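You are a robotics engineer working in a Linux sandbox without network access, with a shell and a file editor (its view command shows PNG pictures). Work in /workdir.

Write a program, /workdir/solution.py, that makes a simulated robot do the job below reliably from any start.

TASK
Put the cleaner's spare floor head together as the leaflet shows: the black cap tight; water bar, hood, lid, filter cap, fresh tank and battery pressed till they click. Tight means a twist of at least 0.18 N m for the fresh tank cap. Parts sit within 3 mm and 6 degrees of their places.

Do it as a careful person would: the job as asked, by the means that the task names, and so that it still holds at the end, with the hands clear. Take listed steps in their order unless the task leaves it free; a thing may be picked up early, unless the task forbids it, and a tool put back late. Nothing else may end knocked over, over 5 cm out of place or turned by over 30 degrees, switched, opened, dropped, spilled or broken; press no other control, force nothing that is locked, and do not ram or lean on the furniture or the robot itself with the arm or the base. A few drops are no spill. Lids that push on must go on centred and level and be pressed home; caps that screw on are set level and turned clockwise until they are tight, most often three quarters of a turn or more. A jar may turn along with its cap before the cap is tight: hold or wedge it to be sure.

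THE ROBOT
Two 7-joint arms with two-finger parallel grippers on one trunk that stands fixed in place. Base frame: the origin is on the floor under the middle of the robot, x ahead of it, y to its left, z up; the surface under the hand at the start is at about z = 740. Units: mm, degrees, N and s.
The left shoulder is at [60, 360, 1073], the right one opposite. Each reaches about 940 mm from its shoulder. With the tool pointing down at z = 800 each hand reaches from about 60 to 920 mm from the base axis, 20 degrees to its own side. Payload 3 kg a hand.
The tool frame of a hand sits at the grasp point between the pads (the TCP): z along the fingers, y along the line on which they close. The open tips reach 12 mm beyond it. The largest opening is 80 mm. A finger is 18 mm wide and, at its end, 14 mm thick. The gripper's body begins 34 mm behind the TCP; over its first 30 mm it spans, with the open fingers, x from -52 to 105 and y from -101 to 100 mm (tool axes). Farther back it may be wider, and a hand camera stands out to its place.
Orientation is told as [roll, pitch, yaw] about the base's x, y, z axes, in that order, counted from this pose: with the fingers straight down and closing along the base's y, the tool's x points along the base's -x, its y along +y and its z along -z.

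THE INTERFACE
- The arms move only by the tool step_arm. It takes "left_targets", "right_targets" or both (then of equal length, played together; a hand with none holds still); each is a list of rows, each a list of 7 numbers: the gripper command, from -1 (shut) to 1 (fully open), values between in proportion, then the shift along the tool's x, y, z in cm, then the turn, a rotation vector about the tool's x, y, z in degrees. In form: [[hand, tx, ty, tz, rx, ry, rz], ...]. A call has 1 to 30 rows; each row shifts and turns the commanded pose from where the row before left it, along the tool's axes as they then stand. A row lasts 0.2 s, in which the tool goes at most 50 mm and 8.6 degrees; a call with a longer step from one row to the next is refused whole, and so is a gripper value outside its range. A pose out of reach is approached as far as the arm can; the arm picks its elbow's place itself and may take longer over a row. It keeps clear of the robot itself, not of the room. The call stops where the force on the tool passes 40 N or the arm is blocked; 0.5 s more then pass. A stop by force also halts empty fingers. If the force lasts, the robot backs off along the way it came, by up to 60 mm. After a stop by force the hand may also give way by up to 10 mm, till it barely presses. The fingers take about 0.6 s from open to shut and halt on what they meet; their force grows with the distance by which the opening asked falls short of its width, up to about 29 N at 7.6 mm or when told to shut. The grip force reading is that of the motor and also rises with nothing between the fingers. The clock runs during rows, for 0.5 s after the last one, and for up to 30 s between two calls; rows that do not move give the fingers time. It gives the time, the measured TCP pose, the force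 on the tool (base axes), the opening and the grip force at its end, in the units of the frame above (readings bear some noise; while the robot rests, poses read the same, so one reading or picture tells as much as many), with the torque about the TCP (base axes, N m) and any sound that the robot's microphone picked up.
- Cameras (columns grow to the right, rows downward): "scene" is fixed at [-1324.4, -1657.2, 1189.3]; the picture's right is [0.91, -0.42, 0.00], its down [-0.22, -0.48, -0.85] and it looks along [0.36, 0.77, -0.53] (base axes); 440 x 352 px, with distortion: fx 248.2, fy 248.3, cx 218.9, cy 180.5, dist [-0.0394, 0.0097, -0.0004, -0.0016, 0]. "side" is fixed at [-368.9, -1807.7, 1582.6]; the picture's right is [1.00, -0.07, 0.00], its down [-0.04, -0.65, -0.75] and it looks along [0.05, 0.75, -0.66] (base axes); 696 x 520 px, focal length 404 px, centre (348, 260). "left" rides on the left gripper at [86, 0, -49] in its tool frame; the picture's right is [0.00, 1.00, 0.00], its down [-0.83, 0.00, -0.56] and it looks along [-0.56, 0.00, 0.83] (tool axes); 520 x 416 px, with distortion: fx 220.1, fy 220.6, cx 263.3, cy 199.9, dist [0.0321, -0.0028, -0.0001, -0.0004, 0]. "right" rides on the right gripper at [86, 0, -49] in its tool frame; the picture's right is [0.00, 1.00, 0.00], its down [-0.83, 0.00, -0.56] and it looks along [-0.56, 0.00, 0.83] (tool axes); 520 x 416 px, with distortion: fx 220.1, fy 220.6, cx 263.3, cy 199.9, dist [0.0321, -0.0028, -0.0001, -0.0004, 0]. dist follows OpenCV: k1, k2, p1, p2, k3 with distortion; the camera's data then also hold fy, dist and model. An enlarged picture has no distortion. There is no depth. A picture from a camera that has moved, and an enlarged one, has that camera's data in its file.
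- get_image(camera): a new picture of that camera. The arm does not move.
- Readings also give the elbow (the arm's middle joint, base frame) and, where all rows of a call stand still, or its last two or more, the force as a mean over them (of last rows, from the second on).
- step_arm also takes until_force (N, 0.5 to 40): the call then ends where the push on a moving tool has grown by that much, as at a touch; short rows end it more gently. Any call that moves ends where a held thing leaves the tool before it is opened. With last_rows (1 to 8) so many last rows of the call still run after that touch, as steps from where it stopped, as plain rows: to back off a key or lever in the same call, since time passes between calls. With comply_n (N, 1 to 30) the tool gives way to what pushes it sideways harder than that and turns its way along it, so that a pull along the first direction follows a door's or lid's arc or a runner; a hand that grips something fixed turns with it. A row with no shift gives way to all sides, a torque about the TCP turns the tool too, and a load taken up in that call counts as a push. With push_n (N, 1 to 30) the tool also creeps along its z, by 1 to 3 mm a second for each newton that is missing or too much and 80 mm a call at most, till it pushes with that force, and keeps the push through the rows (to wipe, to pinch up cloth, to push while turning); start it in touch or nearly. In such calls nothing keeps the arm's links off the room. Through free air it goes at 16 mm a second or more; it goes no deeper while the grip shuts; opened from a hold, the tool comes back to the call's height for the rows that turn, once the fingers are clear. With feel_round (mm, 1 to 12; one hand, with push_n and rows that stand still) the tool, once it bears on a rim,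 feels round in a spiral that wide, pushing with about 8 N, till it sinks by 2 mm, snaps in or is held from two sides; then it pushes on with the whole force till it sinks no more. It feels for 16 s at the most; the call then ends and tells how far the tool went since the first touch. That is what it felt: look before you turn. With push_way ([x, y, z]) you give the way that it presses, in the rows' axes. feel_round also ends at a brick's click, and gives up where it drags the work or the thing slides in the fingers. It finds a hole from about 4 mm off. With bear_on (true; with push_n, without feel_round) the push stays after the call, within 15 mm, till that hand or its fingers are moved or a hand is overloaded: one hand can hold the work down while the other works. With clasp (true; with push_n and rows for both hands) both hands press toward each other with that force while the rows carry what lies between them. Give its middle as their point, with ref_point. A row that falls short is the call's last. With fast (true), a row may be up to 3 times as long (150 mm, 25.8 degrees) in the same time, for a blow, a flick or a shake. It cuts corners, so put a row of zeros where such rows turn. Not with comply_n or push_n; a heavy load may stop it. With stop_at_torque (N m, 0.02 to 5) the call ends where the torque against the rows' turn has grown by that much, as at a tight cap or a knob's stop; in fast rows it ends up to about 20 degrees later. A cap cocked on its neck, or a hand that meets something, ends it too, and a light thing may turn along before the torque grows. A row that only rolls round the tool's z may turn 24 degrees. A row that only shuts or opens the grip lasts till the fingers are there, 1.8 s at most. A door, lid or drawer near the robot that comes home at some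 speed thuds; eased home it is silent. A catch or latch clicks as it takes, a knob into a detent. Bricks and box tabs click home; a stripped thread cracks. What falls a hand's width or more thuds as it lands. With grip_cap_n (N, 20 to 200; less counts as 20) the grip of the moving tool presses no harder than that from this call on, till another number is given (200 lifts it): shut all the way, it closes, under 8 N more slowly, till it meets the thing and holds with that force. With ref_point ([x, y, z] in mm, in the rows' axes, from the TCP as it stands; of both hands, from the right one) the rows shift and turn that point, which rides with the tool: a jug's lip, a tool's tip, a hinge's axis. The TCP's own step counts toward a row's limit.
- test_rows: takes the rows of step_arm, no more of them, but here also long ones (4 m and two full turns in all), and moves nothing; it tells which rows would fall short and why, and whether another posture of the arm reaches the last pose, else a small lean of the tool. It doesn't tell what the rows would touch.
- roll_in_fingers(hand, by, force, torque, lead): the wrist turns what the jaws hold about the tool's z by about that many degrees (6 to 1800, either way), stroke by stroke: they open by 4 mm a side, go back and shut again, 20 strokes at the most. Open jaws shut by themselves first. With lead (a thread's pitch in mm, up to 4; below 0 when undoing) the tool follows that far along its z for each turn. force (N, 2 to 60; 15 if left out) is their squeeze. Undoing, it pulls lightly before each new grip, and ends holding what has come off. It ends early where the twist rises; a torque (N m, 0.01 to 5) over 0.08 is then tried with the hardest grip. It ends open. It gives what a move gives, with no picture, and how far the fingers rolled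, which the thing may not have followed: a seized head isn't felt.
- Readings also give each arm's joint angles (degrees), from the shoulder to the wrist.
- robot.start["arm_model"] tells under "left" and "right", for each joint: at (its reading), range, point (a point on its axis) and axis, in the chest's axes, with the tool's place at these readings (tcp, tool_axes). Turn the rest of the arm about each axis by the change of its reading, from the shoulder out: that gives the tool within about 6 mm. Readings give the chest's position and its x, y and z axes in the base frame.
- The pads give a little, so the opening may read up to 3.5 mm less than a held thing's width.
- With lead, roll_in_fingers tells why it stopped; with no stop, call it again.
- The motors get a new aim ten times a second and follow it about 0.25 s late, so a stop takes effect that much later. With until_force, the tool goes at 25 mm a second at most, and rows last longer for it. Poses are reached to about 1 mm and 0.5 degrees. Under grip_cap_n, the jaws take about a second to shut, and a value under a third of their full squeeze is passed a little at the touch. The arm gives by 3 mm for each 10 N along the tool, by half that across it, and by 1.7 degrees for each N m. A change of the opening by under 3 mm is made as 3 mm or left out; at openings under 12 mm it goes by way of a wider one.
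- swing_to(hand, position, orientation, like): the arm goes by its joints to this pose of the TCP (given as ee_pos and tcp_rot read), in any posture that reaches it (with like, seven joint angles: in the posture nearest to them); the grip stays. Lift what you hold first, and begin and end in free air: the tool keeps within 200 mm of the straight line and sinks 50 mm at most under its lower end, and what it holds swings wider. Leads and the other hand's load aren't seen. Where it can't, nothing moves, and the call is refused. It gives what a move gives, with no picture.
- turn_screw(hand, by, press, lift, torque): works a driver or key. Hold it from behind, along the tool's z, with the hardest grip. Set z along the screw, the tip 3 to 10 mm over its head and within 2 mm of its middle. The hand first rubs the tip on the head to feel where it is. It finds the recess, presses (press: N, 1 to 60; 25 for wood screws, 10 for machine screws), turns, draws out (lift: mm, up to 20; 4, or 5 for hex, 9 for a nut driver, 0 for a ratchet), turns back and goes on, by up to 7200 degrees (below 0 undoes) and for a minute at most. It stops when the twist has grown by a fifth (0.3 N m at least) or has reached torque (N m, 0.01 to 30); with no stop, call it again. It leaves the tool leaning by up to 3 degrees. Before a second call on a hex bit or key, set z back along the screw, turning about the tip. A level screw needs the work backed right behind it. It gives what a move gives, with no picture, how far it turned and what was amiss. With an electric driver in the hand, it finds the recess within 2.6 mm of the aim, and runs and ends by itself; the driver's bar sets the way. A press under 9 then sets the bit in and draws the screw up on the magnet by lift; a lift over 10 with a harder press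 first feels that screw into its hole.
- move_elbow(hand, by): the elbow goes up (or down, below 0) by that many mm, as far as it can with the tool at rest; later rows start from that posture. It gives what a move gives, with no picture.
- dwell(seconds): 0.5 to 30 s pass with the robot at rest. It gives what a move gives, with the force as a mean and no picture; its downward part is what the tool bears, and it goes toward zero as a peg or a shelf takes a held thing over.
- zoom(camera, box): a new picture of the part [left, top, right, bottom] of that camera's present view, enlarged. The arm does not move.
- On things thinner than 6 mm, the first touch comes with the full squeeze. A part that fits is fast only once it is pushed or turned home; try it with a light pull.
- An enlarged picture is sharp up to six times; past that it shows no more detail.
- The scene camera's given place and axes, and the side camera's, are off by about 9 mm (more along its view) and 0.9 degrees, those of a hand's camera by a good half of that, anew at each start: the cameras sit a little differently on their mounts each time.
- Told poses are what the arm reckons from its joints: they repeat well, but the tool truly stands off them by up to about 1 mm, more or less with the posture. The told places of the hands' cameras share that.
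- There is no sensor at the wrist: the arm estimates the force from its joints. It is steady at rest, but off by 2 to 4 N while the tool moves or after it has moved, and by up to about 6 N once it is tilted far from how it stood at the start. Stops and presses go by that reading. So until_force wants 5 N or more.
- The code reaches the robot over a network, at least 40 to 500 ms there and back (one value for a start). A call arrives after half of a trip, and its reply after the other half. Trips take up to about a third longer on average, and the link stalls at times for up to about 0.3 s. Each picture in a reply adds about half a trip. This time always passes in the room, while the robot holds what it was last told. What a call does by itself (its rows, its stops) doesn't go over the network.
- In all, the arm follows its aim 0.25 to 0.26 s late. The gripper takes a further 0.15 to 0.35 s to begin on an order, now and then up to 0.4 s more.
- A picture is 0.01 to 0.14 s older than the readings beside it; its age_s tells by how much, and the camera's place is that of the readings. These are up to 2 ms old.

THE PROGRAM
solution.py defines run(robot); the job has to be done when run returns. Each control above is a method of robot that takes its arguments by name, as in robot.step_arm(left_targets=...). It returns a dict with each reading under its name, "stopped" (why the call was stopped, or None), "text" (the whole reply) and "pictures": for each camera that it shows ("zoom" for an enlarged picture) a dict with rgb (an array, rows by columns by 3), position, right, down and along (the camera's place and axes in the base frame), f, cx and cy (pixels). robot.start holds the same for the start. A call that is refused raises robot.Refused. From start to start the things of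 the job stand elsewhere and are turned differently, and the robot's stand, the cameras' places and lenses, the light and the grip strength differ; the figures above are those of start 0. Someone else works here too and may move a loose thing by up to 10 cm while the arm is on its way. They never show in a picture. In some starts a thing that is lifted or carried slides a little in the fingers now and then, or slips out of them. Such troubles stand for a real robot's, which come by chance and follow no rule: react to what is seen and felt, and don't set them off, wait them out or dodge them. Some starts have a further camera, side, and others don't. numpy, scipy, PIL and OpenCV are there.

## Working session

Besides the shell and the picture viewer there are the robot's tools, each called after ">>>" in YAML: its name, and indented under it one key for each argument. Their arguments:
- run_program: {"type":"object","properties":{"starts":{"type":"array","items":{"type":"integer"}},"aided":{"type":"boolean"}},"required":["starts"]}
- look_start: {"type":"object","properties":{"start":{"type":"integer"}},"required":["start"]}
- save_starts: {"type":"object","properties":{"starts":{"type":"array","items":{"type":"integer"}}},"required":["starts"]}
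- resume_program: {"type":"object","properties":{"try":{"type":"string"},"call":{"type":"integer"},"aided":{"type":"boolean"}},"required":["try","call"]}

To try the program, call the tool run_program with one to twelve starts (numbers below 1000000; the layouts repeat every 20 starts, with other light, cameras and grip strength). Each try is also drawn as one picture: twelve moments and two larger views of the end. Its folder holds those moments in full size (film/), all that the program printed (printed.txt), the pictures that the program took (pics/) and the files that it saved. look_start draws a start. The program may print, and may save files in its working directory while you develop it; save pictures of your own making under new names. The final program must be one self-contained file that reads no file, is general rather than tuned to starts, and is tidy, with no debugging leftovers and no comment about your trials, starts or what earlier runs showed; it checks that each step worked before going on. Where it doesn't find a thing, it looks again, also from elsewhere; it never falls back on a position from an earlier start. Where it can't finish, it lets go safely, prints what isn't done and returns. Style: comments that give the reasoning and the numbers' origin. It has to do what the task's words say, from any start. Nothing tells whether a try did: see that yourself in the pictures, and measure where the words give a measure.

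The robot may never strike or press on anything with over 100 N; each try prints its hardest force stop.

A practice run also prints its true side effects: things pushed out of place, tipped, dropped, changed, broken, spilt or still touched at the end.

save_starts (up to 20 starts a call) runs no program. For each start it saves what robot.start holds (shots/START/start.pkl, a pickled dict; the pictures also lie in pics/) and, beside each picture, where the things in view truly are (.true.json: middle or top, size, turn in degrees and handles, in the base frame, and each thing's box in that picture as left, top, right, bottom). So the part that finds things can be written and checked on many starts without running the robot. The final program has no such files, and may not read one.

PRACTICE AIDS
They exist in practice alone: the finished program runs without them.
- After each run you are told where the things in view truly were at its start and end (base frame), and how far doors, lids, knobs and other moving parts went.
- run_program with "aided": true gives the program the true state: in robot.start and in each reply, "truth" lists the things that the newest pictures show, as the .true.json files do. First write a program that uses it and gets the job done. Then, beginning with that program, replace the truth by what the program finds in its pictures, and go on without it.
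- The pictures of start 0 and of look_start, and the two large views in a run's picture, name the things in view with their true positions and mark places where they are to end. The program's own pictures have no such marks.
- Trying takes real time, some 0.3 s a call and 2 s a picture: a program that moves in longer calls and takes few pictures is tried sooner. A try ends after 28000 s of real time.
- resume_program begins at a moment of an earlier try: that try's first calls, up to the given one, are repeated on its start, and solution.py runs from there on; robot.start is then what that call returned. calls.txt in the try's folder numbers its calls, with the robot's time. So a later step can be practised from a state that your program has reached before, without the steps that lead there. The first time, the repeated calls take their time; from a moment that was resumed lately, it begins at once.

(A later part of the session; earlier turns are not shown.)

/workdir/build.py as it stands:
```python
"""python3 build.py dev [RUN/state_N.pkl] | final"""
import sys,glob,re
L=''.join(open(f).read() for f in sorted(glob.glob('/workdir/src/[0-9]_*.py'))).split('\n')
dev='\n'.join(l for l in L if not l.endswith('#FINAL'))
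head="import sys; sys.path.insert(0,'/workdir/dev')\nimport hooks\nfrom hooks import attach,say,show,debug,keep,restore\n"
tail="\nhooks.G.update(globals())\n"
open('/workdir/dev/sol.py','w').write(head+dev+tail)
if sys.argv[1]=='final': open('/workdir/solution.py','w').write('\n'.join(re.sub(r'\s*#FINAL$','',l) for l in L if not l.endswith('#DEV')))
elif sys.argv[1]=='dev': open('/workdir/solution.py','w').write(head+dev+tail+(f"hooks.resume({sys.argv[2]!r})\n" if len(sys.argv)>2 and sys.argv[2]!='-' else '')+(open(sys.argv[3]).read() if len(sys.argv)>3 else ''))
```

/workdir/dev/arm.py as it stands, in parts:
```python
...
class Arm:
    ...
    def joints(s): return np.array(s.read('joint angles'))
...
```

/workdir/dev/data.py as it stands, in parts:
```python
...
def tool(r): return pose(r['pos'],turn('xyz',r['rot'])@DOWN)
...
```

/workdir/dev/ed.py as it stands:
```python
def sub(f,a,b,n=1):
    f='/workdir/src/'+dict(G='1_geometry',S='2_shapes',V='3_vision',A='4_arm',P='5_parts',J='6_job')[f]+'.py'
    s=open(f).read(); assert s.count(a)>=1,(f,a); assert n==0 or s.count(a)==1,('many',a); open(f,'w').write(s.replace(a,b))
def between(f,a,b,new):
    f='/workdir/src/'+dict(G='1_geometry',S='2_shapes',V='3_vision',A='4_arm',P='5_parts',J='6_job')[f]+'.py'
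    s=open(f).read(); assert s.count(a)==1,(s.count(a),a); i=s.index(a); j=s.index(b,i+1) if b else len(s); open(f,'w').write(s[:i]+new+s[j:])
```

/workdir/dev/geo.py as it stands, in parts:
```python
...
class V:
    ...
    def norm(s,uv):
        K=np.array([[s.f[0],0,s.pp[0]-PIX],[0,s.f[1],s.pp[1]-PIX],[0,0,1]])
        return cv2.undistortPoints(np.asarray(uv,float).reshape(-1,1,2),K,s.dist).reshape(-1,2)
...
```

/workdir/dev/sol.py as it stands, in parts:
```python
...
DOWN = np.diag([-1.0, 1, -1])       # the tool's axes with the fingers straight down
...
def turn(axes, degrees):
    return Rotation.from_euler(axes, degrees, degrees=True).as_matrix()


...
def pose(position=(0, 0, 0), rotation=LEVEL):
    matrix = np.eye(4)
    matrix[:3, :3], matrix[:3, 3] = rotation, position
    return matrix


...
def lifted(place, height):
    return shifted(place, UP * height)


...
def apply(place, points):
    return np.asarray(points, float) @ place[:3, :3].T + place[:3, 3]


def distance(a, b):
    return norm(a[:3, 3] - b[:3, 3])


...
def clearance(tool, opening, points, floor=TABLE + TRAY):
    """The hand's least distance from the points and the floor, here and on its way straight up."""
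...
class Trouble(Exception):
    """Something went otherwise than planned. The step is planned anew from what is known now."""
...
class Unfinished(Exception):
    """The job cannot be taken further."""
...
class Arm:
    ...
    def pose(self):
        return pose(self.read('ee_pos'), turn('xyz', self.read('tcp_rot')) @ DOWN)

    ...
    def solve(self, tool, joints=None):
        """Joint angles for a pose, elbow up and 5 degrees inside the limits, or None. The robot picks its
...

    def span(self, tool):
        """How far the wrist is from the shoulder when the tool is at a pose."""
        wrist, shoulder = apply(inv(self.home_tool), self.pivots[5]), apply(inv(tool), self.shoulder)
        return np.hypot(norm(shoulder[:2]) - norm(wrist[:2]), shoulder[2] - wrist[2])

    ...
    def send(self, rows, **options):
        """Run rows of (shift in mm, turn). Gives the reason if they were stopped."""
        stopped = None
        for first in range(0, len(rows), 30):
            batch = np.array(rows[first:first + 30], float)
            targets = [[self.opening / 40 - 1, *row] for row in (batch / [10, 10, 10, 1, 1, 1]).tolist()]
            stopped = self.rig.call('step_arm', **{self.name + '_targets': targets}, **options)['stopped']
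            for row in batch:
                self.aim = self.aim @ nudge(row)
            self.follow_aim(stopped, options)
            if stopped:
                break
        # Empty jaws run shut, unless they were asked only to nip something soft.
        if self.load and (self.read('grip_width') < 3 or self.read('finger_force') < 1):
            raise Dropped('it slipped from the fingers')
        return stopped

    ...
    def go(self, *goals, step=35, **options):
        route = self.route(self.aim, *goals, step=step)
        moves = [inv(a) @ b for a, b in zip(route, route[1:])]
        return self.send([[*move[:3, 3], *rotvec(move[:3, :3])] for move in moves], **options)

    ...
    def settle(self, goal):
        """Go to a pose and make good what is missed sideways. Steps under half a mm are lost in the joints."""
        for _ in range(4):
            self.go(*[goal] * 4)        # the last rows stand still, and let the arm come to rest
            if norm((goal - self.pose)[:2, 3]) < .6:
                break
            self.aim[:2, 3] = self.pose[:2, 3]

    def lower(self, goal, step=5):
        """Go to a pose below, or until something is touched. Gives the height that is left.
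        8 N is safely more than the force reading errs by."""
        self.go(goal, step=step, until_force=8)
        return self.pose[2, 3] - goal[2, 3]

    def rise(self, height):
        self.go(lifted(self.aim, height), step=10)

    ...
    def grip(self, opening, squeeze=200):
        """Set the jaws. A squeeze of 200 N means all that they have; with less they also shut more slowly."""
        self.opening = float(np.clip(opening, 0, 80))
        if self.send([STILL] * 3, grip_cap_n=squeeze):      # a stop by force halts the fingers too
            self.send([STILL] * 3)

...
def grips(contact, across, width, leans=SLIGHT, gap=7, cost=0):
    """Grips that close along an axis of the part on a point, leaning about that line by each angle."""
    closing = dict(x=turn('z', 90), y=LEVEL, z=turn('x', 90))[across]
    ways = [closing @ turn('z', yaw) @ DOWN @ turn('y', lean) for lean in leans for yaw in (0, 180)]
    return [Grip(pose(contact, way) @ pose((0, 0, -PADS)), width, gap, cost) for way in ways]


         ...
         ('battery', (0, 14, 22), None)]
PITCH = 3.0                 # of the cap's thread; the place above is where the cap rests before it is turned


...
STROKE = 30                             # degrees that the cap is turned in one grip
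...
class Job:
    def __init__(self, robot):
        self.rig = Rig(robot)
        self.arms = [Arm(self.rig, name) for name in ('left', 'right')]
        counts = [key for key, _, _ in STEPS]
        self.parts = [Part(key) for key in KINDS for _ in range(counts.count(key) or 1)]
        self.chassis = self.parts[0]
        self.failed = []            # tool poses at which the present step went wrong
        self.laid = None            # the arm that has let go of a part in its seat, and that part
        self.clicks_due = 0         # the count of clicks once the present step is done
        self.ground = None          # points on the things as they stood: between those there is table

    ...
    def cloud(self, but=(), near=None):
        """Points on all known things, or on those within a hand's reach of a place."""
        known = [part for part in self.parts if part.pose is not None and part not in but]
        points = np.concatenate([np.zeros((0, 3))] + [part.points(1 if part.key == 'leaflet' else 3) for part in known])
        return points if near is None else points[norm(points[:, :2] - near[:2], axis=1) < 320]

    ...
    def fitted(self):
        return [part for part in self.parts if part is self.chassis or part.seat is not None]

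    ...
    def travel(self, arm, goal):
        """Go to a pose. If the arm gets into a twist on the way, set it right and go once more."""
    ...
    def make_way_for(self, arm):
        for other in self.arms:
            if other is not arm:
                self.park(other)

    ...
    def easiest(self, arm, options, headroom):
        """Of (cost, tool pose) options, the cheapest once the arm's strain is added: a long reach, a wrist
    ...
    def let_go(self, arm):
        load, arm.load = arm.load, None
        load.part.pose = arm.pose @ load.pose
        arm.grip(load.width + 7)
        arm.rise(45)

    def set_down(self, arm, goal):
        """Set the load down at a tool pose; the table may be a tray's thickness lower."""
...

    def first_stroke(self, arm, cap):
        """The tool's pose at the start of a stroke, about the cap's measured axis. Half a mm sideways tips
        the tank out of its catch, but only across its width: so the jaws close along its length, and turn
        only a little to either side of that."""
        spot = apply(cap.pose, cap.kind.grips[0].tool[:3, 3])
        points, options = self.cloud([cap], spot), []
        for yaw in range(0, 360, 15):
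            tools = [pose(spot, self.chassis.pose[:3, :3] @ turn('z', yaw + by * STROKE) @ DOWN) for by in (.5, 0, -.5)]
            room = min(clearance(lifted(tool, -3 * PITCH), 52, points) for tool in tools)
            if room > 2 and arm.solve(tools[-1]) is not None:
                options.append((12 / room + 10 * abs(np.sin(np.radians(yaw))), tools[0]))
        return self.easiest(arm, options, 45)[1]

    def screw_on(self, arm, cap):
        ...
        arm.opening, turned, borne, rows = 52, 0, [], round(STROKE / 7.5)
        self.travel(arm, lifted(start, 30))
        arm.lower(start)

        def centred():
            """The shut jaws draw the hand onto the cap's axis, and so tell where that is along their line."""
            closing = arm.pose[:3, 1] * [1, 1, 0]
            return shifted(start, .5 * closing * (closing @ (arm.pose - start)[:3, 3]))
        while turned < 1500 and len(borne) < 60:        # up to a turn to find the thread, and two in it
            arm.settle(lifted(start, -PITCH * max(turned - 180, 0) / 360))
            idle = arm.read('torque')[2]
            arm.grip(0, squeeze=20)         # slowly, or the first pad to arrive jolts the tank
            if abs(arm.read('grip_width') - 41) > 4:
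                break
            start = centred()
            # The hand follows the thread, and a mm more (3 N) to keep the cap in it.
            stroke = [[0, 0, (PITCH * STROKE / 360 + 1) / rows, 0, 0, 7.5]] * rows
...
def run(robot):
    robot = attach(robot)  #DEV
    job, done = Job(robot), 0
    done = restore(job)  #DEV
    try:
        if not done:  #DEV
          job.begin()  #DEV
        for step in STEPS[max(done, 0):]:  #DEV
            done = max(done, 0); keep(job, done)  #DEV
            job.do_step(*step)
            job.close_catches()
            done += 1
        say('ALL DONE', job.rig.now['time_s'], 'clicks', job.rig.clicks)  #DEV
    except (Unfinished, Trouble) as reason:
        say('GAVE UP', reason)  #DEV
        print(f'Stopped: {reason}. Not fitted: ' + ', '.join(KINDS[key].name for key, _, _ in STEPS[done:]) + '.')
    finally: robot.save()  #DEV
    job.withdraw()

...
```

>>> resume_program:
  try: "036_start94"
  call: 306
  aided: true

```text
start 94: the program ran to its end; ended at 662 s after 44 calls; force stops 0; side effects: none; picture: runs/048_start94/film.png
truly, at the start (base frame, mm): floor head chassis middle [508.0, 157.0, 778.0], turned -96.0 degrees; rear wheel middle [623.0, 477.0, 766.0], turned -90.0 degrees; short roller middle [381.0, 409.0, 767.0], turned -90.0 degrees; lint comb middle [519.0, 409.0, 758.0], turned -90.0 degrees; rear wheel middle [623.0, 423.0, 766.0], turned -90.0 degrees; short roller middle [458.0, 409.0, 767.0], turned -90.0 degrees; lint comb middle [577.0, 429.0, 758.0], turned 87.0 degrees; small dirty-water tank middle [603.0, -85.0, 783.0], turned -91.0 degrees; dirt basket middle [603.0, -263.0, 777.0], turned -91.0 degrees; red float middle [409.0, -127.0, 756.0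], turned -107.0 degrees; foam filter middle [423.0, -75.0, 755.0], turned -91.0 degrees; inlet sieve middle [411.0, -205.0, 755.0], turned -91.0 degrees; water bar middle [366.0, -172.0, 757.0], turned -91.0 degrees; roller hood middle [502.0, 550.0, 763.0], turned 0.0 degrees; dirty tank lid middle [475.0, -261.0, 757.0], turned -91.0 degrees; filter cap middle [495.0, -78.0, 757.0], turned -91.0 degrees
truly, at the end (base frame, mm): floor head chassis middle [508.0, 157.0, 778.0], turned -96.0 degrees; rear wheel middle [632.0, 237.0, 763.0], turned -96.0 degrees; short roller middle [414.0, 235.0, 765.0], turned -96.0 degrees; lint comb middle [435.0, 96.0, 776.0], turned -96.0 degrees; rear wheel middle [614.0, 53.0, 763.0], turned -96.0 degrees; short roller middle [400.0, 100.0, 765.0], turned -96.0 degrees; lint comb middle [449.0, 232.0, 776.0], turned 84.0 degrees; small dirty-water tank middle [532.0, 62.0, 801.0], turned 84.0 degrees; dirt basket middle [532.0, 63.0, 799.0], turned -96.0 degrees; red float middle [531.0, 63.0, 782.0], turned -125.0 degrees; foam filter middle [532.0, 62.0, 860.0], turned -48.0 degrees; inlet sieve middle [526.0, 248.0, 847.0], turned -5.0 degrees; water bar middle [471.0, 161.0, 776.0], turned -96.0 degrees; roller hood middle [414.0, 167.0, 799.0], turned -96.0 degrees; dirty tank lid middle [532.0, 62.0, 848.0], turned -96.0 degrees; filter cap middle [532.0, 62.0, 863.0], turned -156.0 degrees
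[526.5, 248.7, 886.8] [0.1, 0.1, -5.7] F[0.8, 0.2, -1.1] T[0.01, 0.16, -0.04] w0.0 g32.4   
   #24 624s step l [526.6, 248.6, 886.9] [0.1, 0.1, -5.9] F[1.1, -0.1, -1.2] T[0.05, 0.18, -0.02] w0.0 g32.5 {'grip_cap_n': 200}  
   #25 625s step l [526.8, 248.3, 885.0] [0.1, 0.1, -5.9] F[-0.7, 0.4, 0.0] T[0.0, -0.03, 0.04] w0.0 g32.1   
   #27 628s step l [526.8, 248.1, 878.1] [0.1, 0.1, -5.9] F[0.3, 0.9, -0.7] T[-0.04, 0.08, 0.05] w0.0 g32.4 {'until_force': 8} STOP stopped in row 8 (left hand): the force on the tool changed by as much as was asked; the c 
   #28 631s step l [526.8, 246.6, 876.5] [-0.2, 0.2, 173.7] F[-1.1, -2.3, 6.9] T[-0.16, 0.25, 0.01] w0.0 g32.1 {'push_n': 6, 'push_way': [0, 0, 1]}  
   #29 632s step l [526.9, 247.7, 882.5] [-0.1, 0.1, 174.1] F[-0.1, 0.0, -1.4] T[-0.07, 0.0, -0.17] w0.0 g32.2   
   #30 637s step l [526.9, 248.4, 887.7] [0.1, 0.1, -5.7] F[0.2, 0.5, -1.0] T[0.03, 0.13, -0.2] w16.0 g0.1   
   #31 638s step l [526.8, 248.4, 887.6] [0.1, 0.1, -5.9] F[0.5, 0.5, -1.0] T[0.03, 0.16, -0.21] w16.0 g0.0 {'grip_cap_n': 200}  
   #32 640s step l [526.7, 248.2, 885.5] [0.1, 0.1, -5.9] F[0.4, -0.4, -0.3] T[0.12, 0.12, -0.14] w16.0 g0.0   
   #34 642s step l [526.7, 247.8, 876.9] [0.0, 0.1, -5.9] F[0.7, 0.1, 1.4] T[0.09, 0.22, -0.06] w16.0 g0.0 {'until_force': 8} STOP stopped in row 8 (left hand): the force on the tool changed by as much as was asked; the c 
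   #35 645s step l [526.2, 247.8, 875.2] [-0.1, 0.2, 173.7] F[-1.4, 0.2, 6.2] T[0.11, 0.07, -0.1] w16.0 g0.0 {'push_n': 8, 'push_way': [0, 0, 1]}  
   #36 646s step l [526.1, 248.3, 880.7] [-0.1, 0.2, 173.7] F[-0.3, 0.5, -1.1] T[0.1, 0.01, -0.18] w16.0 g0.0   
   #37 652s step l [526.3, 248.0, 888.5] [0.0, -0.3, -5.7] F[1.4, -0.2, 0.5] T[0.05, 0.18, -0.05] w16.0 g0.0   
   #38 653s step l [526.3, 248.0, 888.4] [0.0, -0.2, -6.0] F[1.1, -0.3, 0.3] T[0.06, 0.15, -0.05] w16.0 g0.0 {'grip_cap_n': 200}  
   #39 654s step l [526.3, 248.0, 886.2] [0.0, -0.3, -6.0] F[1.0, -0.1, -0.1] T[0.05, 0.1, -0.02] w16.0 g0.1   
   #41 658s step l [526.5, 248.1, 875.3] [0.0, -0.2, -6.0] F[0.5, 0.0, 0.4] T[0.03, 0.09, -0.01] w16.0 g0.0 {'until_force': 8} STOP stopped in row 11 (left hand): the force on the tool changed by as much as was asked; the  
   #42 660s step l [527.7, 246.9, 873.8] [-0.3, 0.0, 173.8] F[-1.6, -1.1, 6.5] T[0.08, 0.02, -0.12] w16.0 g0.2 {'push_n': 8, 'push_way': [0, 0, 1]}  
   #43 661s step l [527.2, 247.9, 877.9] [-0.3, 0.0, 173.8] F[1.5, 0.7, -0.3] T[0.04, 0.13, -0.22] w16.0 g0.0
```

```bash
cd /workdir && head -16 runs/048_start94/printed.txt | cut -c1-330; grep -E "push_n|until" runs/048_start94/moves.txt | cut -c1-130
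```

```text
{'name': 'floor head chassis', 'centre': [508.0, 157.0, 778.0], 'size': [272.0, 260.0, 76.0], 'yaw': -96.0, 'tilt': 0, 'foot_top_z': [740.0, 816.0]}
[('small fresh-water tank', None, None), ('fresh tank cap', None, None)]
10 6 touch 882.6 [ 0.2 -1.3  1. ] end [527.1 248.1 881.2] [0.5 1.5 3.8] [ 0.13 -0.06 -0.05] clicks 5
[('small fresh-water tank', None, None), ('fresh tank cap', None, None)]
10 6 touch 881.3 [0.2 0.8 1.2] end [526.5 248.1 879.6] [-1.  -0.6  4. ] [ 0.16  0.18 -0.14] clicks 5
[('small fresh-water tank', None, None), ('fresh tank cap', None, None)]
0 6 touch 879.5 [ 0.5 -0.5  1.2] end [526.7 248.  878.1] [-1.4 -0.1  6. ] [ 0.28  0.06 -0.13] clicks 5
[('small fresh-water tank', None, None), ('fresh tank cap', None, None)]
0 6 touch 878.1 [ 0.3  0.9 -0.7] end [526.8 246.6 876.5] [-1.1 -2.3  6.9] [-0.16  0.25  0.01] clicks 5
[('small fresh-water tank', None, None), ('fresh tank cap', None, None)]
16 8 touch 876.9 [0.7 0.1 1.4] end [526.2 247.8 875.2] [-1.4  0.2  6.2] [ 0.11  0.07 -0.1 ] clicks 5
[('small fresh-water tank', None, None), ('fresh tank cap', None, None)]
16 8 touch 875.3 [0.5 0.  0.4] end [527.7 246.9 873.8] [-1.6 -1.1  6.5] [ 0.08  0.02 -0.12] clicks 5
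[]
   #2 579s step l [526.5, 247.4, 887.5] [0.0, -0.1, -5.8] F[0.5, 0.7, -0.5] T[0.02, 0.11, 0.07] w10.2 g0.1   
   #3 580s step l [526.7, 247.6, 887.8] [0.0, -0.1, -6.0] F[0.7, 0.7, -0.6] T[0.02, 0.13, 0.06] w10.2 g0.0 {'grip_cap_n': 200}  
   #6 584s step l [527.0, 247.5, 882.6] [0.0, -0.1, -6.0] F[0.2, -1.3, 1.0] T[0.21, 0.06, 0.04] w10.2 g0.0 {'until_force': 8} STOP
   #7 587s step l [527.1, 248.1, 881.2] [0.1, 0.0, 173.8] F[0.5, 1.5, 3.8] T[0.13, -0.06, -0.05] w10.2 g0.0 {'push_n': 6, 'push_wa
   #13 598s step l [526.8, 247.7, 881.3] [0.0, 0.0, -6.2] F[0.2, 0.8, 1.2] T[0.03, 0.12, 0.0] w10.2 g0.1 {'until_force': 8} STOP s
   #14 601s step l [526.5, 248.1, 879.6] [0.1, -0.1, 173.9] F[-1.0, -0.6, 4.0] T[0.16, 0.18, -0.14] w10.2 g0.0 {'push_n': 6, 'push
   #20 613s step l [526.9, 248.3, 879.5] [-0.3, 0.1, -6.0] F[0.5, -0.5, 1.2] T[0.09, 0.08, 0.0] w0.0 g32.9 {'until_force': 8} STOP
   #21 616s step l [526.7, 248.0, 878.1] [-0.2, 0.1, 174.0] F[-1.4, -0.1, 6.0] T[0.28, 0.06, -0.13] w0.0 g32.3 {'push_n': 6, 'push
   #27 628s step l [526.8, 248.1, 878.1] [0.1, 0.1, -5.9] F[0.3, 0.9, -0.7] T[-0.04, 0.08, 0.05] w0.0 g32.4 {'until_force': 8} STO
   #28 631s step l [526.8, 246.6, 876.5] [-0.2, 0.2, 173.7] F[-1.1, -2.3, 6.9] T[-0.16, 0.25, 0.01] w0.0 g32.1 {'push_n': 6, 'push
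   #34 642s step l [526.7, 247.8, 876.9] [0.0, 0.1, -5.9] F[0.7, 0.1, 1.4] T[0.09, 0.22, -0.06] w16.0 g0.0 {'until_force': 8} STOP
   #35 645s step l [526.2, 247.8, 875.2] [-0.1, 0.2, 173.7] F[-1.4, 0.2, 6.2] T[0.11, 0.07, -0.1] w16.0 g0.0 {'push_n': 8, 'push_w
   #41 658s step l [526.5, 248.1, 875.3] [0.0, -0.2, -6.0] F[0.5, 0.0, 0.4] T[0.03, 0.09, -0.01] w16.0 g0.0 {'until_force': 8} STO
   #42 660s step l [527.7, 246.9, 873.8] [-0.3, 0.0, 173.8] F[-1.6, -1.1, 6.5] T[0.08, 0.02, -0.12] w16.0 g0.2 {'push_n': 8, 'push
```

```bash
cd /workdir && cat > dev/e.py <<'EOF'
from ed import *
sub('P','''PITCH = 3.0                 # of the cap's thread; the place above is where the cap rests before it is turned
''','''PITCH, THREAD = 3.0, 9.0    # the cap's thread and its length; the place above is where the cap rests unturned
''')
sub('P' if False else 'J' if False else 'P','','',0) if False else None
EOF
(cd dev && python3 e.py); grep -n "STROKE\|PITCH" src/*.py
```

```text
src/5_parts.py:103:PITCH, THREAD = 3.0, 9.0    # the cap's thread and its length; the place above is where the cap rests unturned
src/6_job.py:7:STROKE = 30                             # degrees that the cap is turned in one grip
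src/6_job.py:692:            tools = [pose(spot, self.chassis.pose[:3, :3] @ turn('z', yaw + by * STROKE) @ DOWN) for by in (.5, 0, -.5)]
src/6_job.py:693:            room = min(clearance(lifted(tool, -3 * PITCH), 52, points) for tool in tools)
src/6_job.py:707:        arm.opening, turned, borne, rows = 52, 0, [], round(STROKE / 7.5)
src/6_job.py:716:            arm.settle(lifted(start, -PITCH * max(turned - 180, 0) / 360))
src/6_job.py:723:            stroke = [[0, 0, (PITCH * STROKE / 360 + 1) / rows, 0, 0, 7.5]] * rows
src/6_job.py:788:            seat[2, 3] -= 2 * PITCH
```

```bash
cd /workdir && cat > dev/e.py <<'EOF'
from ed import *
sub('J','''STROKE = 30                             # degrees that the cap is turned in one grip
''','''SPIN, STROKE = 165, 30                  # degrees that the cap is turned at a time: by the fingertips, and gripped
''')
sub('A','''    def span(self, tool):
''','''    def can_roll(self, tool, degrees):
        """Whether the wrist can roll so far from a pose, with 15 degrees to spare for the elbow's choice."""
        joints, (low, high) = self.solve(tool), self.limits[6]
        return joints is not None and low + 15 < joints[6] + degrees * self.roll_sign < high - 15

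    def span(self, tool):
''')
between('J','''    def first_stroke(self, arm, cap):''','''        def centred():''','''    def stroke_start(self, arm, cap, height, opening, stroke):
        """The tool's pose, at a height on the cap's axis, from which there is room for a clockwise stroke.
        Some 4 N sideways tip the tank out of its catch, most easily across its width: so at mid-stroke
        the jaws close along its length."""
        spot, options = apply(cap.pose, (0, 0, height)), []
        points = self.cloud((), spot)
        points = points[norm(points[:, :2] - spot[:2], axis=1) > 23]        # not the cap, nor what it covers
        for yaw in range(0, 360, 15):
            tools = [pose(spot, self.chassis.pose[:3, :3] @ turn('z', yaw + stroke / 2 - by) @ DOWN)
                     for by in range(0, stroke + 1, 15)]
            if arm.can_roll(tools[0], stroke):
                room = min(clearance(lifted(tool, -THREAD), opening, points) for tool in tools)
                options += [(12 / room + 10 * abs(np.sin(np.radians(yaw))), tools[0])] if room > 2 else []
        return self.easiest(arm, options, 45)[1]

    def run_down(self, arm, cap):
        """Spin the cap down all but the last quarter turn with the fingertips on its top, for each grip
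        jolts the tank. Gives how far it has turned, by how far it has sunk."""
        start = self.stroke_start(arm, cap, cap.model.high[2] + 12, 10, SPIN)
        if start is None:
            return 0
        arm.opening, tops = 10, []
        self.travel(arm, lifted(start, 12))
        for _ in range(int(THREAD / PITCH * 360 / SPIN)):
            arm.settle(lifted(start, 5 + (tops[-1] - tops[0] if tops else 0)))
            arm.lower(lifted(start, -THREAD - 3), step=1.5)
            tops.append(arm.pose[2, 3])
            arm.send([[0, 0, 0, 0, 0, 15]] * (SPIN // 15), push_n=6, push_way=[0, 0, 1])
            tops.append(arm.pose[2, 3])
            say(' spun', np.round(np.subtract(tops[-2:], start[2, 3]), 1), 'clicks', self.rig.clicks)  #DEV
            arm.rise(7)
        arm.rise(15)
        return np.clip(tops[0] - tops[-1], 0, THREAD) / PITCH * 360

    def screw_on(self, arm, cap):
        """Turn the cap clockwise, stroke by stroke, until it bears well over the 0.18 N m asked."""
        for arm in sorted(self.arms, key=lambda other: other is not arm):
            start = self.stroke_start(arm, cap, cap.kind.grips[0].tool[2, 3], 52, STROKE)
            if start is not None:
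                break
        else:
            raise Unfinished('there is no room to turn the black cap')
        self.make_way_for(arm)
        turned, borne, rows = self.run_down(arm, cap), [], round(STROKE / 7.5)
        arm.opening = 52
        self.travel(arm, lifted(start, 30))
        arm.lower(start)

''')
sub('J','''# up to a turn to find the thread, and two in it''','''# the thread's three turns, and one to find it''')
sub('J','''                arm.rise(45)
                return
        arm.grip(52)''','''                self.cap_twist = borne[-1]
                arm.rise(45)
                return
        arm.grip(52)''')
sub('J','seat[2, 3] -= 2 * PITCH','seat[2, 3] -= THREAD')
sub('J','''        self.ground = None ''','''        self.cap_twist = 0          # N m that the black cap has borne
        self.ground = None ''')
sub('J','''        say('ALL DONE',''','''        print(f'All parts are fitted. {job.rig.clicks} catches have clicked; the cap bore {job.cap_twist:.2f} N m.')
        say('ALL DONE',''')
EOF
(cd dev && python3 e.py) && python3 build.py dev 036_start94 && grep -h "step 16" runs/036_start9[24]/moves.txt runs/036_start89/moves.txt runs/034_start6[47]/moves.txt runs/034_start71/moves.txt
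```

```text
[step 16 at call 290, 623 s]
[step 16 at call 289, 621 s]
[step 16 at call 302, 675 s]
[step 16 at call 342, 1400 s]
[step 16 at call 298, 1294 s]
[step 16 at call 353, 1466 s]
```

>>> resume_program:
  try: "036_start94"
  call: 289
  aided: true

```text
start 94: the program ran to its end; ended at 760 s after 102 calls; force stops 0; side effects: none; picture: runs/049_start94/film.png
truly, at the start (base frame, mm): floor head chassis middle [508.0, 157.0, 778.0], turned -96.0 degrees; rear wheel middle [623.0, 477.0, 766.0], turned -90.0 degrees; short roller middle [381.0, 409.0, 767.0], turned -90.0 degrees; lint comb middle [519.0, 409.0, 758.0], turned -90.0 degrees; rear wheel middle [623.0, 423.0, 766.0], turned -90.0 degrees; short roller middle [458.0, 409.0, 767.0], turned -90.0 degrees; lint comb middle [577.0, 429.0, 758.0], turned 87.0 degrees; small dirty-water tank middle [603.0, -85.0, 783.0], turned -91.0 degrees; dirt basket middle [603.0, -263.0, 777.0], turned -91.0 degrees; red float middle [409.0, -127.0, 756.0], turned -107.0 degrees; foam filter middle [423.0, -75.0, 755.0], turned -91.0 degrees; inlet sieve middle [411.0, -205.0, 755.0], turned -91.0 degrees; water bar middle [366.0, -172.0, 757.0], turned -91.0 degrees; roller hood middle [502.0, 550.0, 763.0], turned 0.0 degrees; dirty tank lid middle [475.0, -261.0, 757.0], turned -91.0 degrees; filter cap middle [495.0, -78.0, 757.0], turned -91.0 degrees
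truly, at the end (base frame, mm): floor head chassis middle [508.0, 157.0, 778.0], turned -96.0 degrees; rear wheel middle [632.0, 237.0, 763.0], turned -96.0 degrees; short roller middle [414.0, 235.0, 765.0], turned -96.0 degrees; lint comb middle [435.0, 96.0, 776.0], turned -96.0 degrees; rear wheel middle [614.0, 54.0, 763.0], turned -96.0 degrees; short roller middle [400.0, 100.0, 765.0], turned -96.0 degrees; lint comb middle [448.0, 232.0, 776.0], turned 84.0 degrees; small dirty-water tank middle [532.0, 62.0, 801.0], turned 84.0 degrees; dirt basket middle [532.0, 63.0, 799.0], turned -96.0 degrees; red float middle [531.0, 63.0, 782.0], turned -125.0 degrees; foam filter middle [532.0, 62.0, 860.0], turned -48.0 degrees; inlet sieve middle [526.0, 248.0, 847.0], turned -6.0 degrees; water bar middle [470.0, 161.0, 776.0], turned -96.0 degrees; roller hood middle [414.0, 167.0, 799.0], turned -96.0 degrees; dirty tank lid middle [532.0, 62.0, 848.0], turned -96.0 degrees; filter cap middle [532.0, 62.0, 863.0], turned -156.0 degrees
TROUBLE twist [ 31.  40.  23.  96. -20.  49. -29.] [ 495.4 -167.2  868.8  128.6  126.     0. ]
All parts are fitted. 6 catches have clicked; the cap bore 0.76 N m.
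ALL DONE 756.4 clicks 6
```

```bash
cd /workdir && sed -n '18,140p' runs/049_start94/moves.txt | cut -c1-200
```

```text
   #302 570s step l [527.2, 248.6, 871.1] [-0.2, 1.3, -21.2] F[0.3, 0.4, 0.8] T[0.06, 0.06, -0.01] w41.1 g42.8 {'until_force': 8}  
 short -0.2 off [-0.1  0.7] drop 6.0
   #303 571s step l [527.3, 248.7, 871.3] [0.0, 1.6, -21.1] F[0.3, 1.3, 0.3] T[-0.08, 0.1, -0.05] w49.3 g0.1 {'grip_cap_n': 200}  
   #304 573s step l [527.1, 248.5, 916.2] [0.0, 1.6, -21.1] F[-0.1, 0.3, -1.9] T[-0.05, -0.04, -0.1] w49.3 g0.1   
   #305 574s step l [526.5, 247.4, 945.1] [0.2, 0.1, -21.1] F[0.4, 0.5, -1.1] T[0.04, 0.05, -0.1] w79.9 g0.0   
 check [-0.   0.2 -0.7  1.6 -0.2 -0.1] 0.66 free [-0.   0.1 -0.5  1.8 -0.1 -0.5] 0.66
   #307 579s step l [526.8, 247.5, 944.8] [0.0, 0.3, -111.2] F[1.9, -0.2, 0.2] T[0.05, 0.22, -0.06] w79.9 g0.0   
 check [ 0.5  0.1 -1.   1.  -0.1 -0.8] 0.59 free [ 0.5  0.1 -1.   1.3  0.2 -1.4] 0.59
   #309 584s step l [526.0, 247.7, 892.8] [0.3, -0.2, -13.2] F[0.2, 0.3, -0.9] T[0.13, 0.1, -0.01] w10.2 g0.0   
   #310 586s step l [525.8, 247.8, 886.2] [0.3, -0.2, -13.2] F[0.5, 0.3, -0.7] T[0.08, 0.11, -0.04] w10.2 g0.1   
   #311 587s step l [526.1, 247.4, 882.7] [0.3, -0.2, -13.2] F[-0.4, 0.0, 1.1] T[0.14, 0.07, 0.04] w10.2 g0.0 {'until_force': 8} STOP stopped in row 6 (left hand): the force on the tool changed by as 
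   #312 590s step l [526.9, 247.5, 881.4] [-0.4, 0.4, -178.8] F[-1.0, -2.8, 5.0] T[0.0, 0.01, -0.07] w10.2 g0.9 {'push_n': 6, 'push_way': [0, 0, 1]}  
 spun [1.7 0.4] clicks 5
   #313 591s step l [525.6, 248.1, 885.3] [-0.4, 0.4, -178.4] F[0.8, 0.3, -1.5] T[-0.02, 0.12, -0.1] w10.2 g0.0   
   #314 597s step l [526.3, 247.8, 884.1] [0.6, 0.3, -13.8] F[0.2, 0.0, -0.7] T[-0.01, 0.1, -0.07] w10.2 g0.1   
   #315 598s step l [526.2, 248.1, 881.4] [0.5, 0.3, -13.8] F[0.0, 1.0, 0.6] T[-0.05, 0.1, 0.02] w10.2 g0.1 {'until_force': 8} STOP stopped in row 5 (left hand): the force on the tool changed by as mu
   #316 601s step l [526.3, 247.7, 879.8] [-0.5, 0.2, -178.6] F[-0.9, 0.8, 4.9] T[0.03, 0.14, -0.13] w9.9 g0.0 {'push_n': 6, 'push_way': [0, 0, 1]}  
 spun [ 0.4 -1.2] clicks 5
   #317 602s step l [525.6, 248.2, 885.0] [-0.6, 0.2, -178.6] F[0.0, 0.1, -1.4] T[0.11, 0.11, -0.27] w10.2 g0.0   
   #318 608s step l [526.1, 247.8, 882.2] [0.5, -0.2, -13.2] F[0.2, 0.4, -0.5] T[0.05, 0.05, -0.09] w10.2 g0.0   
   #319 610s step l [526.0, 247.9, 880.1] [0.5, -0.2, -13.2] F[-0.1, 1.0, 0.5] T[-0.05, 0.07, -0.02] w10.2 g0.0 {'until_force': 8} STOP stopped in row 5 (left hand): the force on the tool changed by a
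   #320 613s step l [527.0, 247.6, 878.6] [-0.3, 0.7, -178.4] F[3.6, -0.3, 5.8] T[-0.02, 0.12, -0.12] w10.2 g0.2 {'push_n': 6, 'push_way': [0, 0, 1]}  
 spun [-0.9 -2.4] clicks 5
   #321 613s step l [526.4, 248.6, 883.2] [-0.3, 0.7, -178.4] F[1.6, -0.7, -1.7] T[0.15, 0.16, -0.16] w10.2 g0.0   
   #322 619s step l [526.0, 247.7, 881.3] [0.5, -0.2, -13.7] F[0.2, 1.0, -0.5] T[-0.09, -0.01, -0.19] w10.2 g0.0   
   #323 621s step l [526.0, 247.8, 878.7] [0.5, -0.1, -13.7] F[0.1, 1.1, 0.0] T[-0.11, 0.0, -0.11] w10.2 g0.0 {'until_force': 8} STOP stopped in row 6 (left hand): the force on the tool changed by as 
   #324 624s step l [526.9, 248.2, 877.3] [-0.5, 0.2, -178.6] F[-0.3, 0.4, 5.4] T[0.19, 0.0, -0.07] w9.9 g0.1 {'push_n': 6, 'push_way': [0, 0, 1]}  
 spun [-2.3 -3.7] clicks 5
   #325 625s step l [525.6, 248.1, 882.2] [-0.4, 0.2, -178.5] F[-0.1, 1.3, -1.2] T[0.0, -0.07, -0.18] w10.2 g0.0   
   #326 631s step l [525.8, 248.6, 879.8] [0.2, -0.2, -13.3] F[-0.2, 1.0, -1.3] T[-0.07, -0.05, -0.13] w10.2 g0.0   
   #327 633s step l [525.8, 248.3, 877.4] [0.2, -0.2, -13.4] F[-0.4, 0.7, -0.3] T[-0.07, -0.01, -0.13] w10.2 g0.0 {'until_force': 8} STOP stopped in row 6 (left hand): the force on the tool changed by
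   #328 635s step l [527.5, 247.8, 876.0] [-0.2, 0.4, -178.7] F[1.5, -1.3, 3.2] T[0.05, 0.04, -0.08] w10.2 g0.5 {'push_n': 6, 'push_way': [0, 0, 1]}  
 spun [-3.6 -5. ] clicks 5
   #329 636s step l [526.0, 248.8, 880.0] [-0.6, 0.1, -178.6] F[0.8, 0.1, -2.1] T[0.21, 0.08, -0.24] w10.2 g0.2   
   #330 642s step l [526.2, 248.1, 880.6] [0.3, 0.0, -13.3] F[0.8, 0.6, -0.1] T[0.0, 0.09, -0.11] w10.2 g0.0   
   #331 644s step l [526.3, 248.0, 876.2] [0.3, 0.0, -13.3] F[1.2, 0.2, -0.2] T[0.03, 0.12, 0.0] w10.2 g0.0 {'until_force': 8} STOP stopped in row 8 (left hand): the force on the tool changed by as mu
   #332 647s step l [527.2, 247.9, 874.6] [-0.4, 0.5, -178.6] F[2.5, 0.5, 4.3] T[-0.07, 0.06, -0.06] w10.2 g0.8 {'push_n': 6, 'push_way': [0, 0, 1]}  
 spun [-4.8 -6.4] clicks 5
   #333 648s step l [525.7, 248.3, 879.3] [-0.3, 0.5, -178.5] F[-0.5, -0.4, -1.0] T[0.24, -0.06, -0.15] w10.2 g0.1   
   #334 649s step l [525.6, 248.4, 894.3] [-0.3, 0.5, -178.5] F[-0.1, -0.2, -1.3] T[0.13, -0.01, -0.19] w10.2 g0.1   
   #335 653s step l [526.0, 248.3, 893.3] [0.1, 0.3, -80.9] F[0.2, 0.6, 0.9] T[0.04, 0.04, -0.03] w51.7 g0.1   
   #336 654s move l [526.1, 248.4, 893.4] [0.1, 0.3, -80.9] F[0.5, 0.6, 0.8] T[0.03, 0.08, -0.03] w51.7 g0.1 {'by': 300}  left hand out of reach, approached as far as the arm can: row 1 
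   #337 656s step l [526.4, 248.4, 863.1] [0.2, 0.3, -81.0] F[0.9, 0.2, 1.2] T[0.1, 0.08, 0.01] w51.7 g0.0 {'until_force': 8}  
   #338 657s step l [526.1, 248.5, 857.1] [0.1, 0.3, -80.9] F[0.2, -0.3, 0.2] T[0.09, 0.04, -0.03] w51.7 g0.1   
   #339 659s step l [526.6, 248.5, 857.3] [0.2, 0.3, -80.9] F[0.4, 0.9, -0.9] T[-0.04, -0.05, -0.05] w41.1 g17.5 {'grip_cap_n': 20}  
   #340 661s step l [526.6, 248.3, 857.2] [0.3, 0.4, -110.7] F[2.5, 1.5, 1.3] T[0.07, 0.02, -0.05] w40.8 g41.5 {'stop_at_torque': 0.3, 'grip_cap_n': 200}  
   #341 662s step l [526.3, 248.3, 855.5] [0.3, 0.4, -110.7] F[1.1, 0.9, -0.2] T[-0.01, 0.1, 0.01] w51.7 g0.1 {'grip_cap_n': 200}  
 turned 1002 [-0.02] -0.04 clicks 5
   #342 664s step l [526.4, 248.8, 857.5] [0.3, 0.3, -81.1] F[1.5, 0.0, -0.8] T[-0.01, 0.17, -0.27] w51.7 g0.1   
   #343 666s step l [526.0, 247.4, 857.7] [0.3, 0.3, -81.1] F[0.9, -0.1, -0.4] T[0.0, 0.15, -0.25] w51.7 g0.0   
   #344 667s step l [526.3, 248.7, 856.3] [0.3, 0.3, -81.1] F[0.5, -1.0, -1.2] T[0.08, 0.04, -0.18] w51.7 g0.1   
   #345 669s step l [526.4, 248.7, 856.3] [0.2, 0.3, -81.2] F[0.6, -0.8, -1.3] T[0.07, 0.04, -0.2] w41.1 g17.1 {'grip_cap_n': 20}  
   #346 671s step l [526.7, 248.7, 856.1] [0.2, 0.7, -111.0] F[0.6, 0.9, 2.2] T[-0.03, 0.16, -0.12] w40.8 g41.6 {'stop_at_torque': 0.3, 'grip_cap_n': 200}  
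   #347 673s step l [526.8, 248.6, 855.1] [0.2, 0.7, -111.0] F[0.7, 0.0, -0.6] T[-0.02, 0.09, -0.13] w52.0 g0.1 {'grip_cap_n': 200}  
 turned 1032 [0.06] 0.04 clicks 5
   #348 675s step l [526.5, 248.2, 857.6] [0.2, 0.5, -81.1] F[0.9, 1.8, -0.2] T[-0.11, 0.12, -0.1] w52.0 g0.2   
   #349 677s step l [526.6, 248.3, 857.6] [0.2, 0.5, -81.2] F[1.0, 1.8, -0.1] T[-0.11, 0.12, -0.1] w41.5 g17.3 {'grip_cap_n': 20}  
   #350 678s step l [526.7, 248.3, 857.3] [0.2, 0.6, -110.8] F[-0.3, -0.4, 2.3] T[0.07, 0.05, -0.07] w41.1 g41.4 {'stop_at_torque': 0.3, 'grip_cap_n': 200}  
   #351 680s step l [526.7, 248.3, 856.1] [0.2, 0.6, -110.8] F[1.0, -0.7, -0.3] T[0.11, 0.15, -0.07] w52.4 g0.1 {'grip_cap_n': 200}  
 turned 1062 [0.03] 0.02 clicks 5
   #352 682s step l [526.7, 248.5, 856.0] [0.2, 0.5, -81.0] F[0.6, 0.1, -1.5] T[0.15, 0.09, -0.04] w52.4 g0.1   
   #353 684s step l [526.5, 248.5, 856.0] [0.2, 0.5, -81.0] F[0.4, 0.1, -1.4] T[0.15, 0.07, -0.03] w41.1 g16.5 {'grip_cap_n': 20}  
   #354 686s step l [526.8, 248.5, 855.7] [0.2, 0.3, -111.2] F[-0.2, -0.8, 0.9] T[0.22, -0.02, -0.07] w40.8 g41.8 {'stop_at_torque': 0.3, 'grip_cap_n': 200}  
   #355 688s step l [526.8, 248.4, 854.7] [-0.1, 0.6, -111.2] F[0.0, -0.3, -0.7] T[0.14, 0.11, -0.12] w52.0 g0.0 {'grip_cap_n': 200}  
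 turned 1092 [-0.03] 0.01 clicks 5
   #356 690s step l [526.2, 247.6, 856.9] [-0.1, 0.5, -81.1] F[1.0, 0.5, -0.7] T[0.02, 0.22, -0.04] w52.0 g0.0   
   #357 691s step l [527.1, 248.4, 856.8] [-0.1, 0.5, -81.1] F[1.1, 0.4, -0.8] T[-0.02, 0.22, -0.04] w52.0 g0.0   
   #358 693s step l [526.5, 248.2, 856.9] [0.4, 0.2, -81.1] F[0.4, -0.7, -0.1] T[0.18, 0.1, 0.02] w41.1 g17.0 {'grip_cap_n': 20}  
   #359 695s step l [526.5, 248.0, 856.7] [0.0, 0.2, -104.9] F[0.2, 1.4, 0.7] T[-0.01, 0.08, -0.52] w40.8 g40.5 {'stop_at_torque': 0.3, 'grip_cap_n': 200} STOP stopped in row 4 (left hand): the torque
   #360 696s step l [526.5, 248.1, 856.7] [0.1, 0.1, -106.7] F[0.4, -0.5, -0.3] T[0.04, 0.09, 0.61] w40.8 g40.7   
   #361 697s step l [526.5, 248.2, 856.7] [0.1, 0.1, -109.6] F[1.6, -0.8, -0.8] T[0.12, 0.15, 0.7] w40.8 g40.9   
   #362 699s step l [526.5, 248.2, 856.7] [0.1, 0.1, -111.2] F[0.7, 0.4, -1.0] T[0.09, 0.11, -0.13] w51.7 g0.0 {'grip_cap_n': 200}  
 turned 1120 [-0.48  0.65  0.74] 0.76 clicks 5
   #363 701s step l [526.7, 248.3, 901.8] [0.1, 0.1, -111.2] F[0.6, 0.2, -0.8] T[0.03, 0.16, -0.12] w51.7 g0.0   
[step 17 at call 363, 1054 s]
battery left cost 5.1 pick [ 495.6 -166.5  796.2   -1.1   -1.1  -91.1] place [522.2 156.9 833.9   0.5   0.2 -96. ] room 10 6.0
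   #364 705s step l [490.4, -167.5, 867.6] [0.2, 0.1, -91.7] F[1.1, -0.1, -0.5] T[0.04, 0.11, -0.06] w79.9 g0.1   
   #365 706s move l [490.2, -167.8, 867.9] [0.1, 0.1, -91.8] F[0.6, 1.0, -1.9] T[-0.06, 0.08, -0.06] w79.9 g0.0 {'by': 300}  left hand out of reach, approached as far as the arm can: row 1 
TROUBLE twist [ 31.  40.  23.  96. -20.  49. -29.] [ 495.4 -167.2  868.8  128.6  126.     0. ]
   #366 711s step l [402.2, 500.6, 1080.7] [0.0, 0.4, -0.2] F[-0.2, 0.5, -0.6] T[0.08, 0.02, -0.05] w79.9 g0.0   
   #367 713s swin l [399.3, 500.2, 1079.9] [0.1, 0.1, 0.0] F[0.6, 0.3, 0.2] T[0.16, 0.15, -0.14] w79.9 g0.1 {'position': [400.0, 500.0, 1080.0], 'orientation': [0.0, 0.0, 0.0], 'like': [-29.9286513482
   #368 718s step l [496.1, -167.4, 870.9] [0.3, 0.0, -91.2] F[0.7, -0.3, 0.0] T[0.0, 0.07, -0.1] w79.9 g0.0   
   #369 719s move l [496.5, -168.2, 870.5] [0.1, -0.1, -91.3] F[0.6, -0.4, -1.5] T[0.0, 0.03, -0.15] w79.9 g0.1 {'by': 300}  left hand out of reach, approached as far as the arm can: row 1 
 seen [ 1.7 -0.6 -0.9 -0.1 -0.7  0.2] 0.77 0.59 [0.53 0.53]
   #371 721s step l [496.5, -165.6, 849.7] [-0.4, -0.7, -90.8] F[0.5, -0.2, -0.3] T[0.08, 0.09, -0.16] w73.8 g0.1   
   #372 724s step l [496.6, -165.9, 795.0] [-0.4, -0.7, -90.8] F[0.6, 0.0, 1.7] T[-0.1, 0.09, -0.03] w73.8 g0.0 {'until_force': 8}  
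   #373 725s step l [496.2, -165.6, 795.2] [-0.1, -0.6, -90.9] F[-0.4, -0.1, -0.1] T[0.01, -0.01, -0.03] w59.8 g42.7 {'grip_cap_n': 200}  
   #374 727s step l [496.1, -165.3, 825.0] [-0.2, -0.7, -90.8] F[0.0, 0.3, -4.0] T[0.05, -0.02, -0.26] w59.8 g43.2   
   #375 731s step l [522.1, 157.3, 851.5] [0.4, 0.3, -96.0] F[-0.2, 0.0, -3.3] T[0.08, 0.07, -0.2] w59.8 g42.9   
 held [-0.3  0.4  0.   0.6 -0.3  0.4] 0.61 wide [-0.3 -0.  -0.3] 0.62
 seat [ 0.2 -0.9  0.5] 0.5
   #377 733s step l [522.2, 156.8, 841.9] [0.8, 0.6, -95.5] F[0.3, -0.1, -1.5] T[0.08, 0.06, -0.08] w59.8 g42.4   
   #378 734s step l [522.1, 156.8, 837.5] [0.7, 0.6, -95.5] F[0.1, -0.3, -3.0] T[0.05, 0.09, -0.1] w59.8 g42.8   
   #379 735s step l [522.2, 156.8, 834.3] [0.7, 0.6, -95.5] F[1.0, 0.6, -2.1] T[-0.09, 0.19, -0.11] w59.8 g42.7 {'until_force': 8}  
 short -0.0 off [0.  0.3] drop 21.0
   #380 737s step l [522.1, 156.8, 834.0] [0.7, 0.6, -95.5] F[0.3, -0.4, -0.8] T[0.13, 0.09, -0.21] w66.6 g0.1 {'grip_cap_n': 200}  
   #381 738s step l [522.4, 157.0, 879.0] [0.7, 0.6, -95.5] F[-0.8, 0.4, -2.1] T[0.05, -0.01, -0.14] w66.6 g0.1   
   #382 742s step l [522.3, 155.9, 847.9] [0.0, -0.2, -60.0] F[0.2, -0.1, -0.6] T[0.07, -0.12, -0.09] w0.0 g33.0   
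   #383 743s step l [522.4, 155.9, 848.1] [0.0, -0.2, -60.0] F[0.4, -0.4, -0.8] T[0.09, -0.1, -0.09] w0.0 g33.0 {'grip_cap_n': 200}  
   #384 747s step l [523.4, 156.5, 831.2] [0.0, -0.2, -60.0] F[0.1, 1.6, 1.0] T[-0.12, 0.04, 0.04] w0.0 g33.4 {'until_force': 8} STOP stopped in row 15 (left hand): the force on the tool changed by as
   #385 748s step l [523.8, 157.3, 830.1] [0.3, -0.2, -59.9] F[0.4, 5.0, 9.6] T[0.04, -0.08, 0.05] w0.0 g33.2 {'push_n': 11, 'push_way': [0.003490651415223732, -0.0, 0.9999939076577904]}  
   #386 750s step l [525.1, 157.5, 828.7] [0.3, -0.2, -59.8] F[-1.6, 5.1, 15.3] T[0.17, -0.06, 0.09] w0.0 g33.2 {'push_n': 15, 'push_way': [0.003490651415223732, -0.0, 0.9999939076577904]}  
   #387 752s step l [524.2, 158.4, 827.7] [0.4, -0.2, -59.9] F[0.5, 5.4, 18.2] T[0.26, -0.02, 0.01] w0.0 g33.5 {'push_n': 19, 'push_way': [0.003490651415223732, -0.0, 0.9999939076577904]}  
   #388 754s step l [523.0, 161.5, 822.7] [0.2, 0.3, -59.8] F[-7.3, 11.9, 20.9] T[0.46, 0.13, -0.01] w0.0 g33.6 {'push_n': 23, 'push_way': [0.003490651415223732, -0.0, 0.9999939076577904]}  heard: sna
   #389 755s step l [523.0, 161.1, 822.6] [0.3, 0.3, -59.8] F[0.3, 1.3, 7.2] T[0.31, 0.03, -0.07] w0.0 g33.6   
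 pressed 0.2 True
   #390 756s step l [521.7, 160.6, 854.4] [0.2, 0.3, -59.8] F[0.4, 1.1, -1.1] T[-0.09, 0.03, -0.15] w0.0 g33.6   
ALL DONE 756.4 clicks 6
   #391 760s step l [401.3, 499.7, 1081.8] [0.0, 0.0, 0.0] F[0.2, -1.3, -1.8] T[0.07, -0.06, 0.01] w0.0 g32.9   
```

```bash
cd /workdir && grep -l crack runs/*/moves.txt; for d in runs/0[234]*; do [ -f $d/moves.txt ] && grep '^ turned' $d/moves.txt | tail -1; done | cut -c1-110; grep -B9 -A1 "turned 1120" runs/049_start94/moves.txt | grep -o "STOP.*"
```

```text
 turned 1100 [-0.36  0.4   0.44  0.42  0.51] 0.51 clicks 4
 turned 1095 [-0.3   0.77  0.72] 0.64 clicks 4
 turned 1097 [-0.65  0.57  0.63] 0.67 clicks 5
 turned 1097 [-0.26  0.11  0.07  0.45  0.65] 0.64 clicks 5
 turned 1108 [-0.49  0.34  0.32  0.33  0.19  0.15  0.47  0.48] 0.5 clicks 5
 turned 1091 [-0.24  0.48  0.43] 0.45 clicks 5
 turned 1092 [-0.47  0.45  0.57] 0.55 clicks 4
 turned 1090 [-0.07  0.57  0.5 ] 0.55 clicks 5
 turned 1091 [-0.2   0.44  0.53] 0.44 clicks 4
 turned 1087 [-0.1   0.58  0.8 ] 0.66 clicks 5
 turned 1103 [-0.42  0.35  0.2   0.15  0.48  0.64] 0.66 clicks 5
 turned 1094 [-0.15  0.33  0.47  0.22  0.47  0.62] 0.58 clicks 5
 turned 1099 [0.17 0.21 0.47 0.34 0.44 0.8 ] 0.66 clicks 5
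 turned 1093 0.3 [-2.2 -1.2 -0.1] [0.07 0.64 0.85] 0.69 clicks 5
 turned 1088 [0.3  0.59 0.91] 0.76 clicks 5
 turned 1088 [0.26 0.36 0.56] 0.49 clicks 5
 turned 1097 [-0.12  0.3   0.19  0.24  0.47  0.55] 0.57 clicks 5
 turned 1091 [-0.18  0.47  0.75] 0.68 clicks 5
 turned 1090 [-0.18  0.84  0.48] 0.6 clicks 5
 turned 1098 [-0.08  0.32  0.27  0.12  0.34  0.55  0.6 ] 0.62 clicks 5
 turned 1092 [-0.25  0.69  0.68] 0.75 clicks 5
 turned 1085 [-0.25  0.53  0.71] 0.62 clicks 5
 turned 1087 [-0.19  0.58  0.39] 0.45 clicks 5
 turned 1093 [0.08 0.27 0.38 0.71] 0.56 clicks 5
 turned 1101 [0.1  0.22 0.32 0.46 0.58] 0.52 clicks 5
 turned 1084 [-0.17  0.71  0.57] 0.52 clicks 5
 turned 1086 [-0.54  0.31  0.66] 0.61 clicks 5
 turned 1089 [-0.08  0.25  0.37  0.59] 0.56 clicks 5
 turned 1084 [-0.17  0.68  0.51] 0.5 clicks 5
 turned 1092 [-0.25  0.61  0.81] 0.71 clicks 5
 turned 1087 [-0.24  0.63  0.51] 0.46 clicks 5
 turned 1097 [-0.25  0.39  0.33  0.18  0.59  0.7 ] 0.69 clicks 5
 turned 1104 [-0.18  0.3   0.19  0.16  0.38  0.57] 0.59 clicks 4
 turned 1120 [-0.48  0.65  0.74] 0.76 clicks 5
STOP stopped in row 4 (left hand): the torque grew by the amount asked; the commanded pose is n 
```

```bash
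cd /workdir && cat > dev/e.py <<'EOF'
from ed import *
sub('J','''        if stopped:
            self.failed.append(goal)
            raise Trouble(stopped)
''','''        if not stopped and 3 < distance(arm.pose, goal) < 15:      # half a degree astray makes 5 mm on a long way
            stopped = arm.go(goal, goal)
        if stopped:
            self.failed.append(goal)
            raise Trouble(stopped)
''')
EOF
(cd dev && python3 e.py) && python3 build.py dev -
```

```text
(no output)
```

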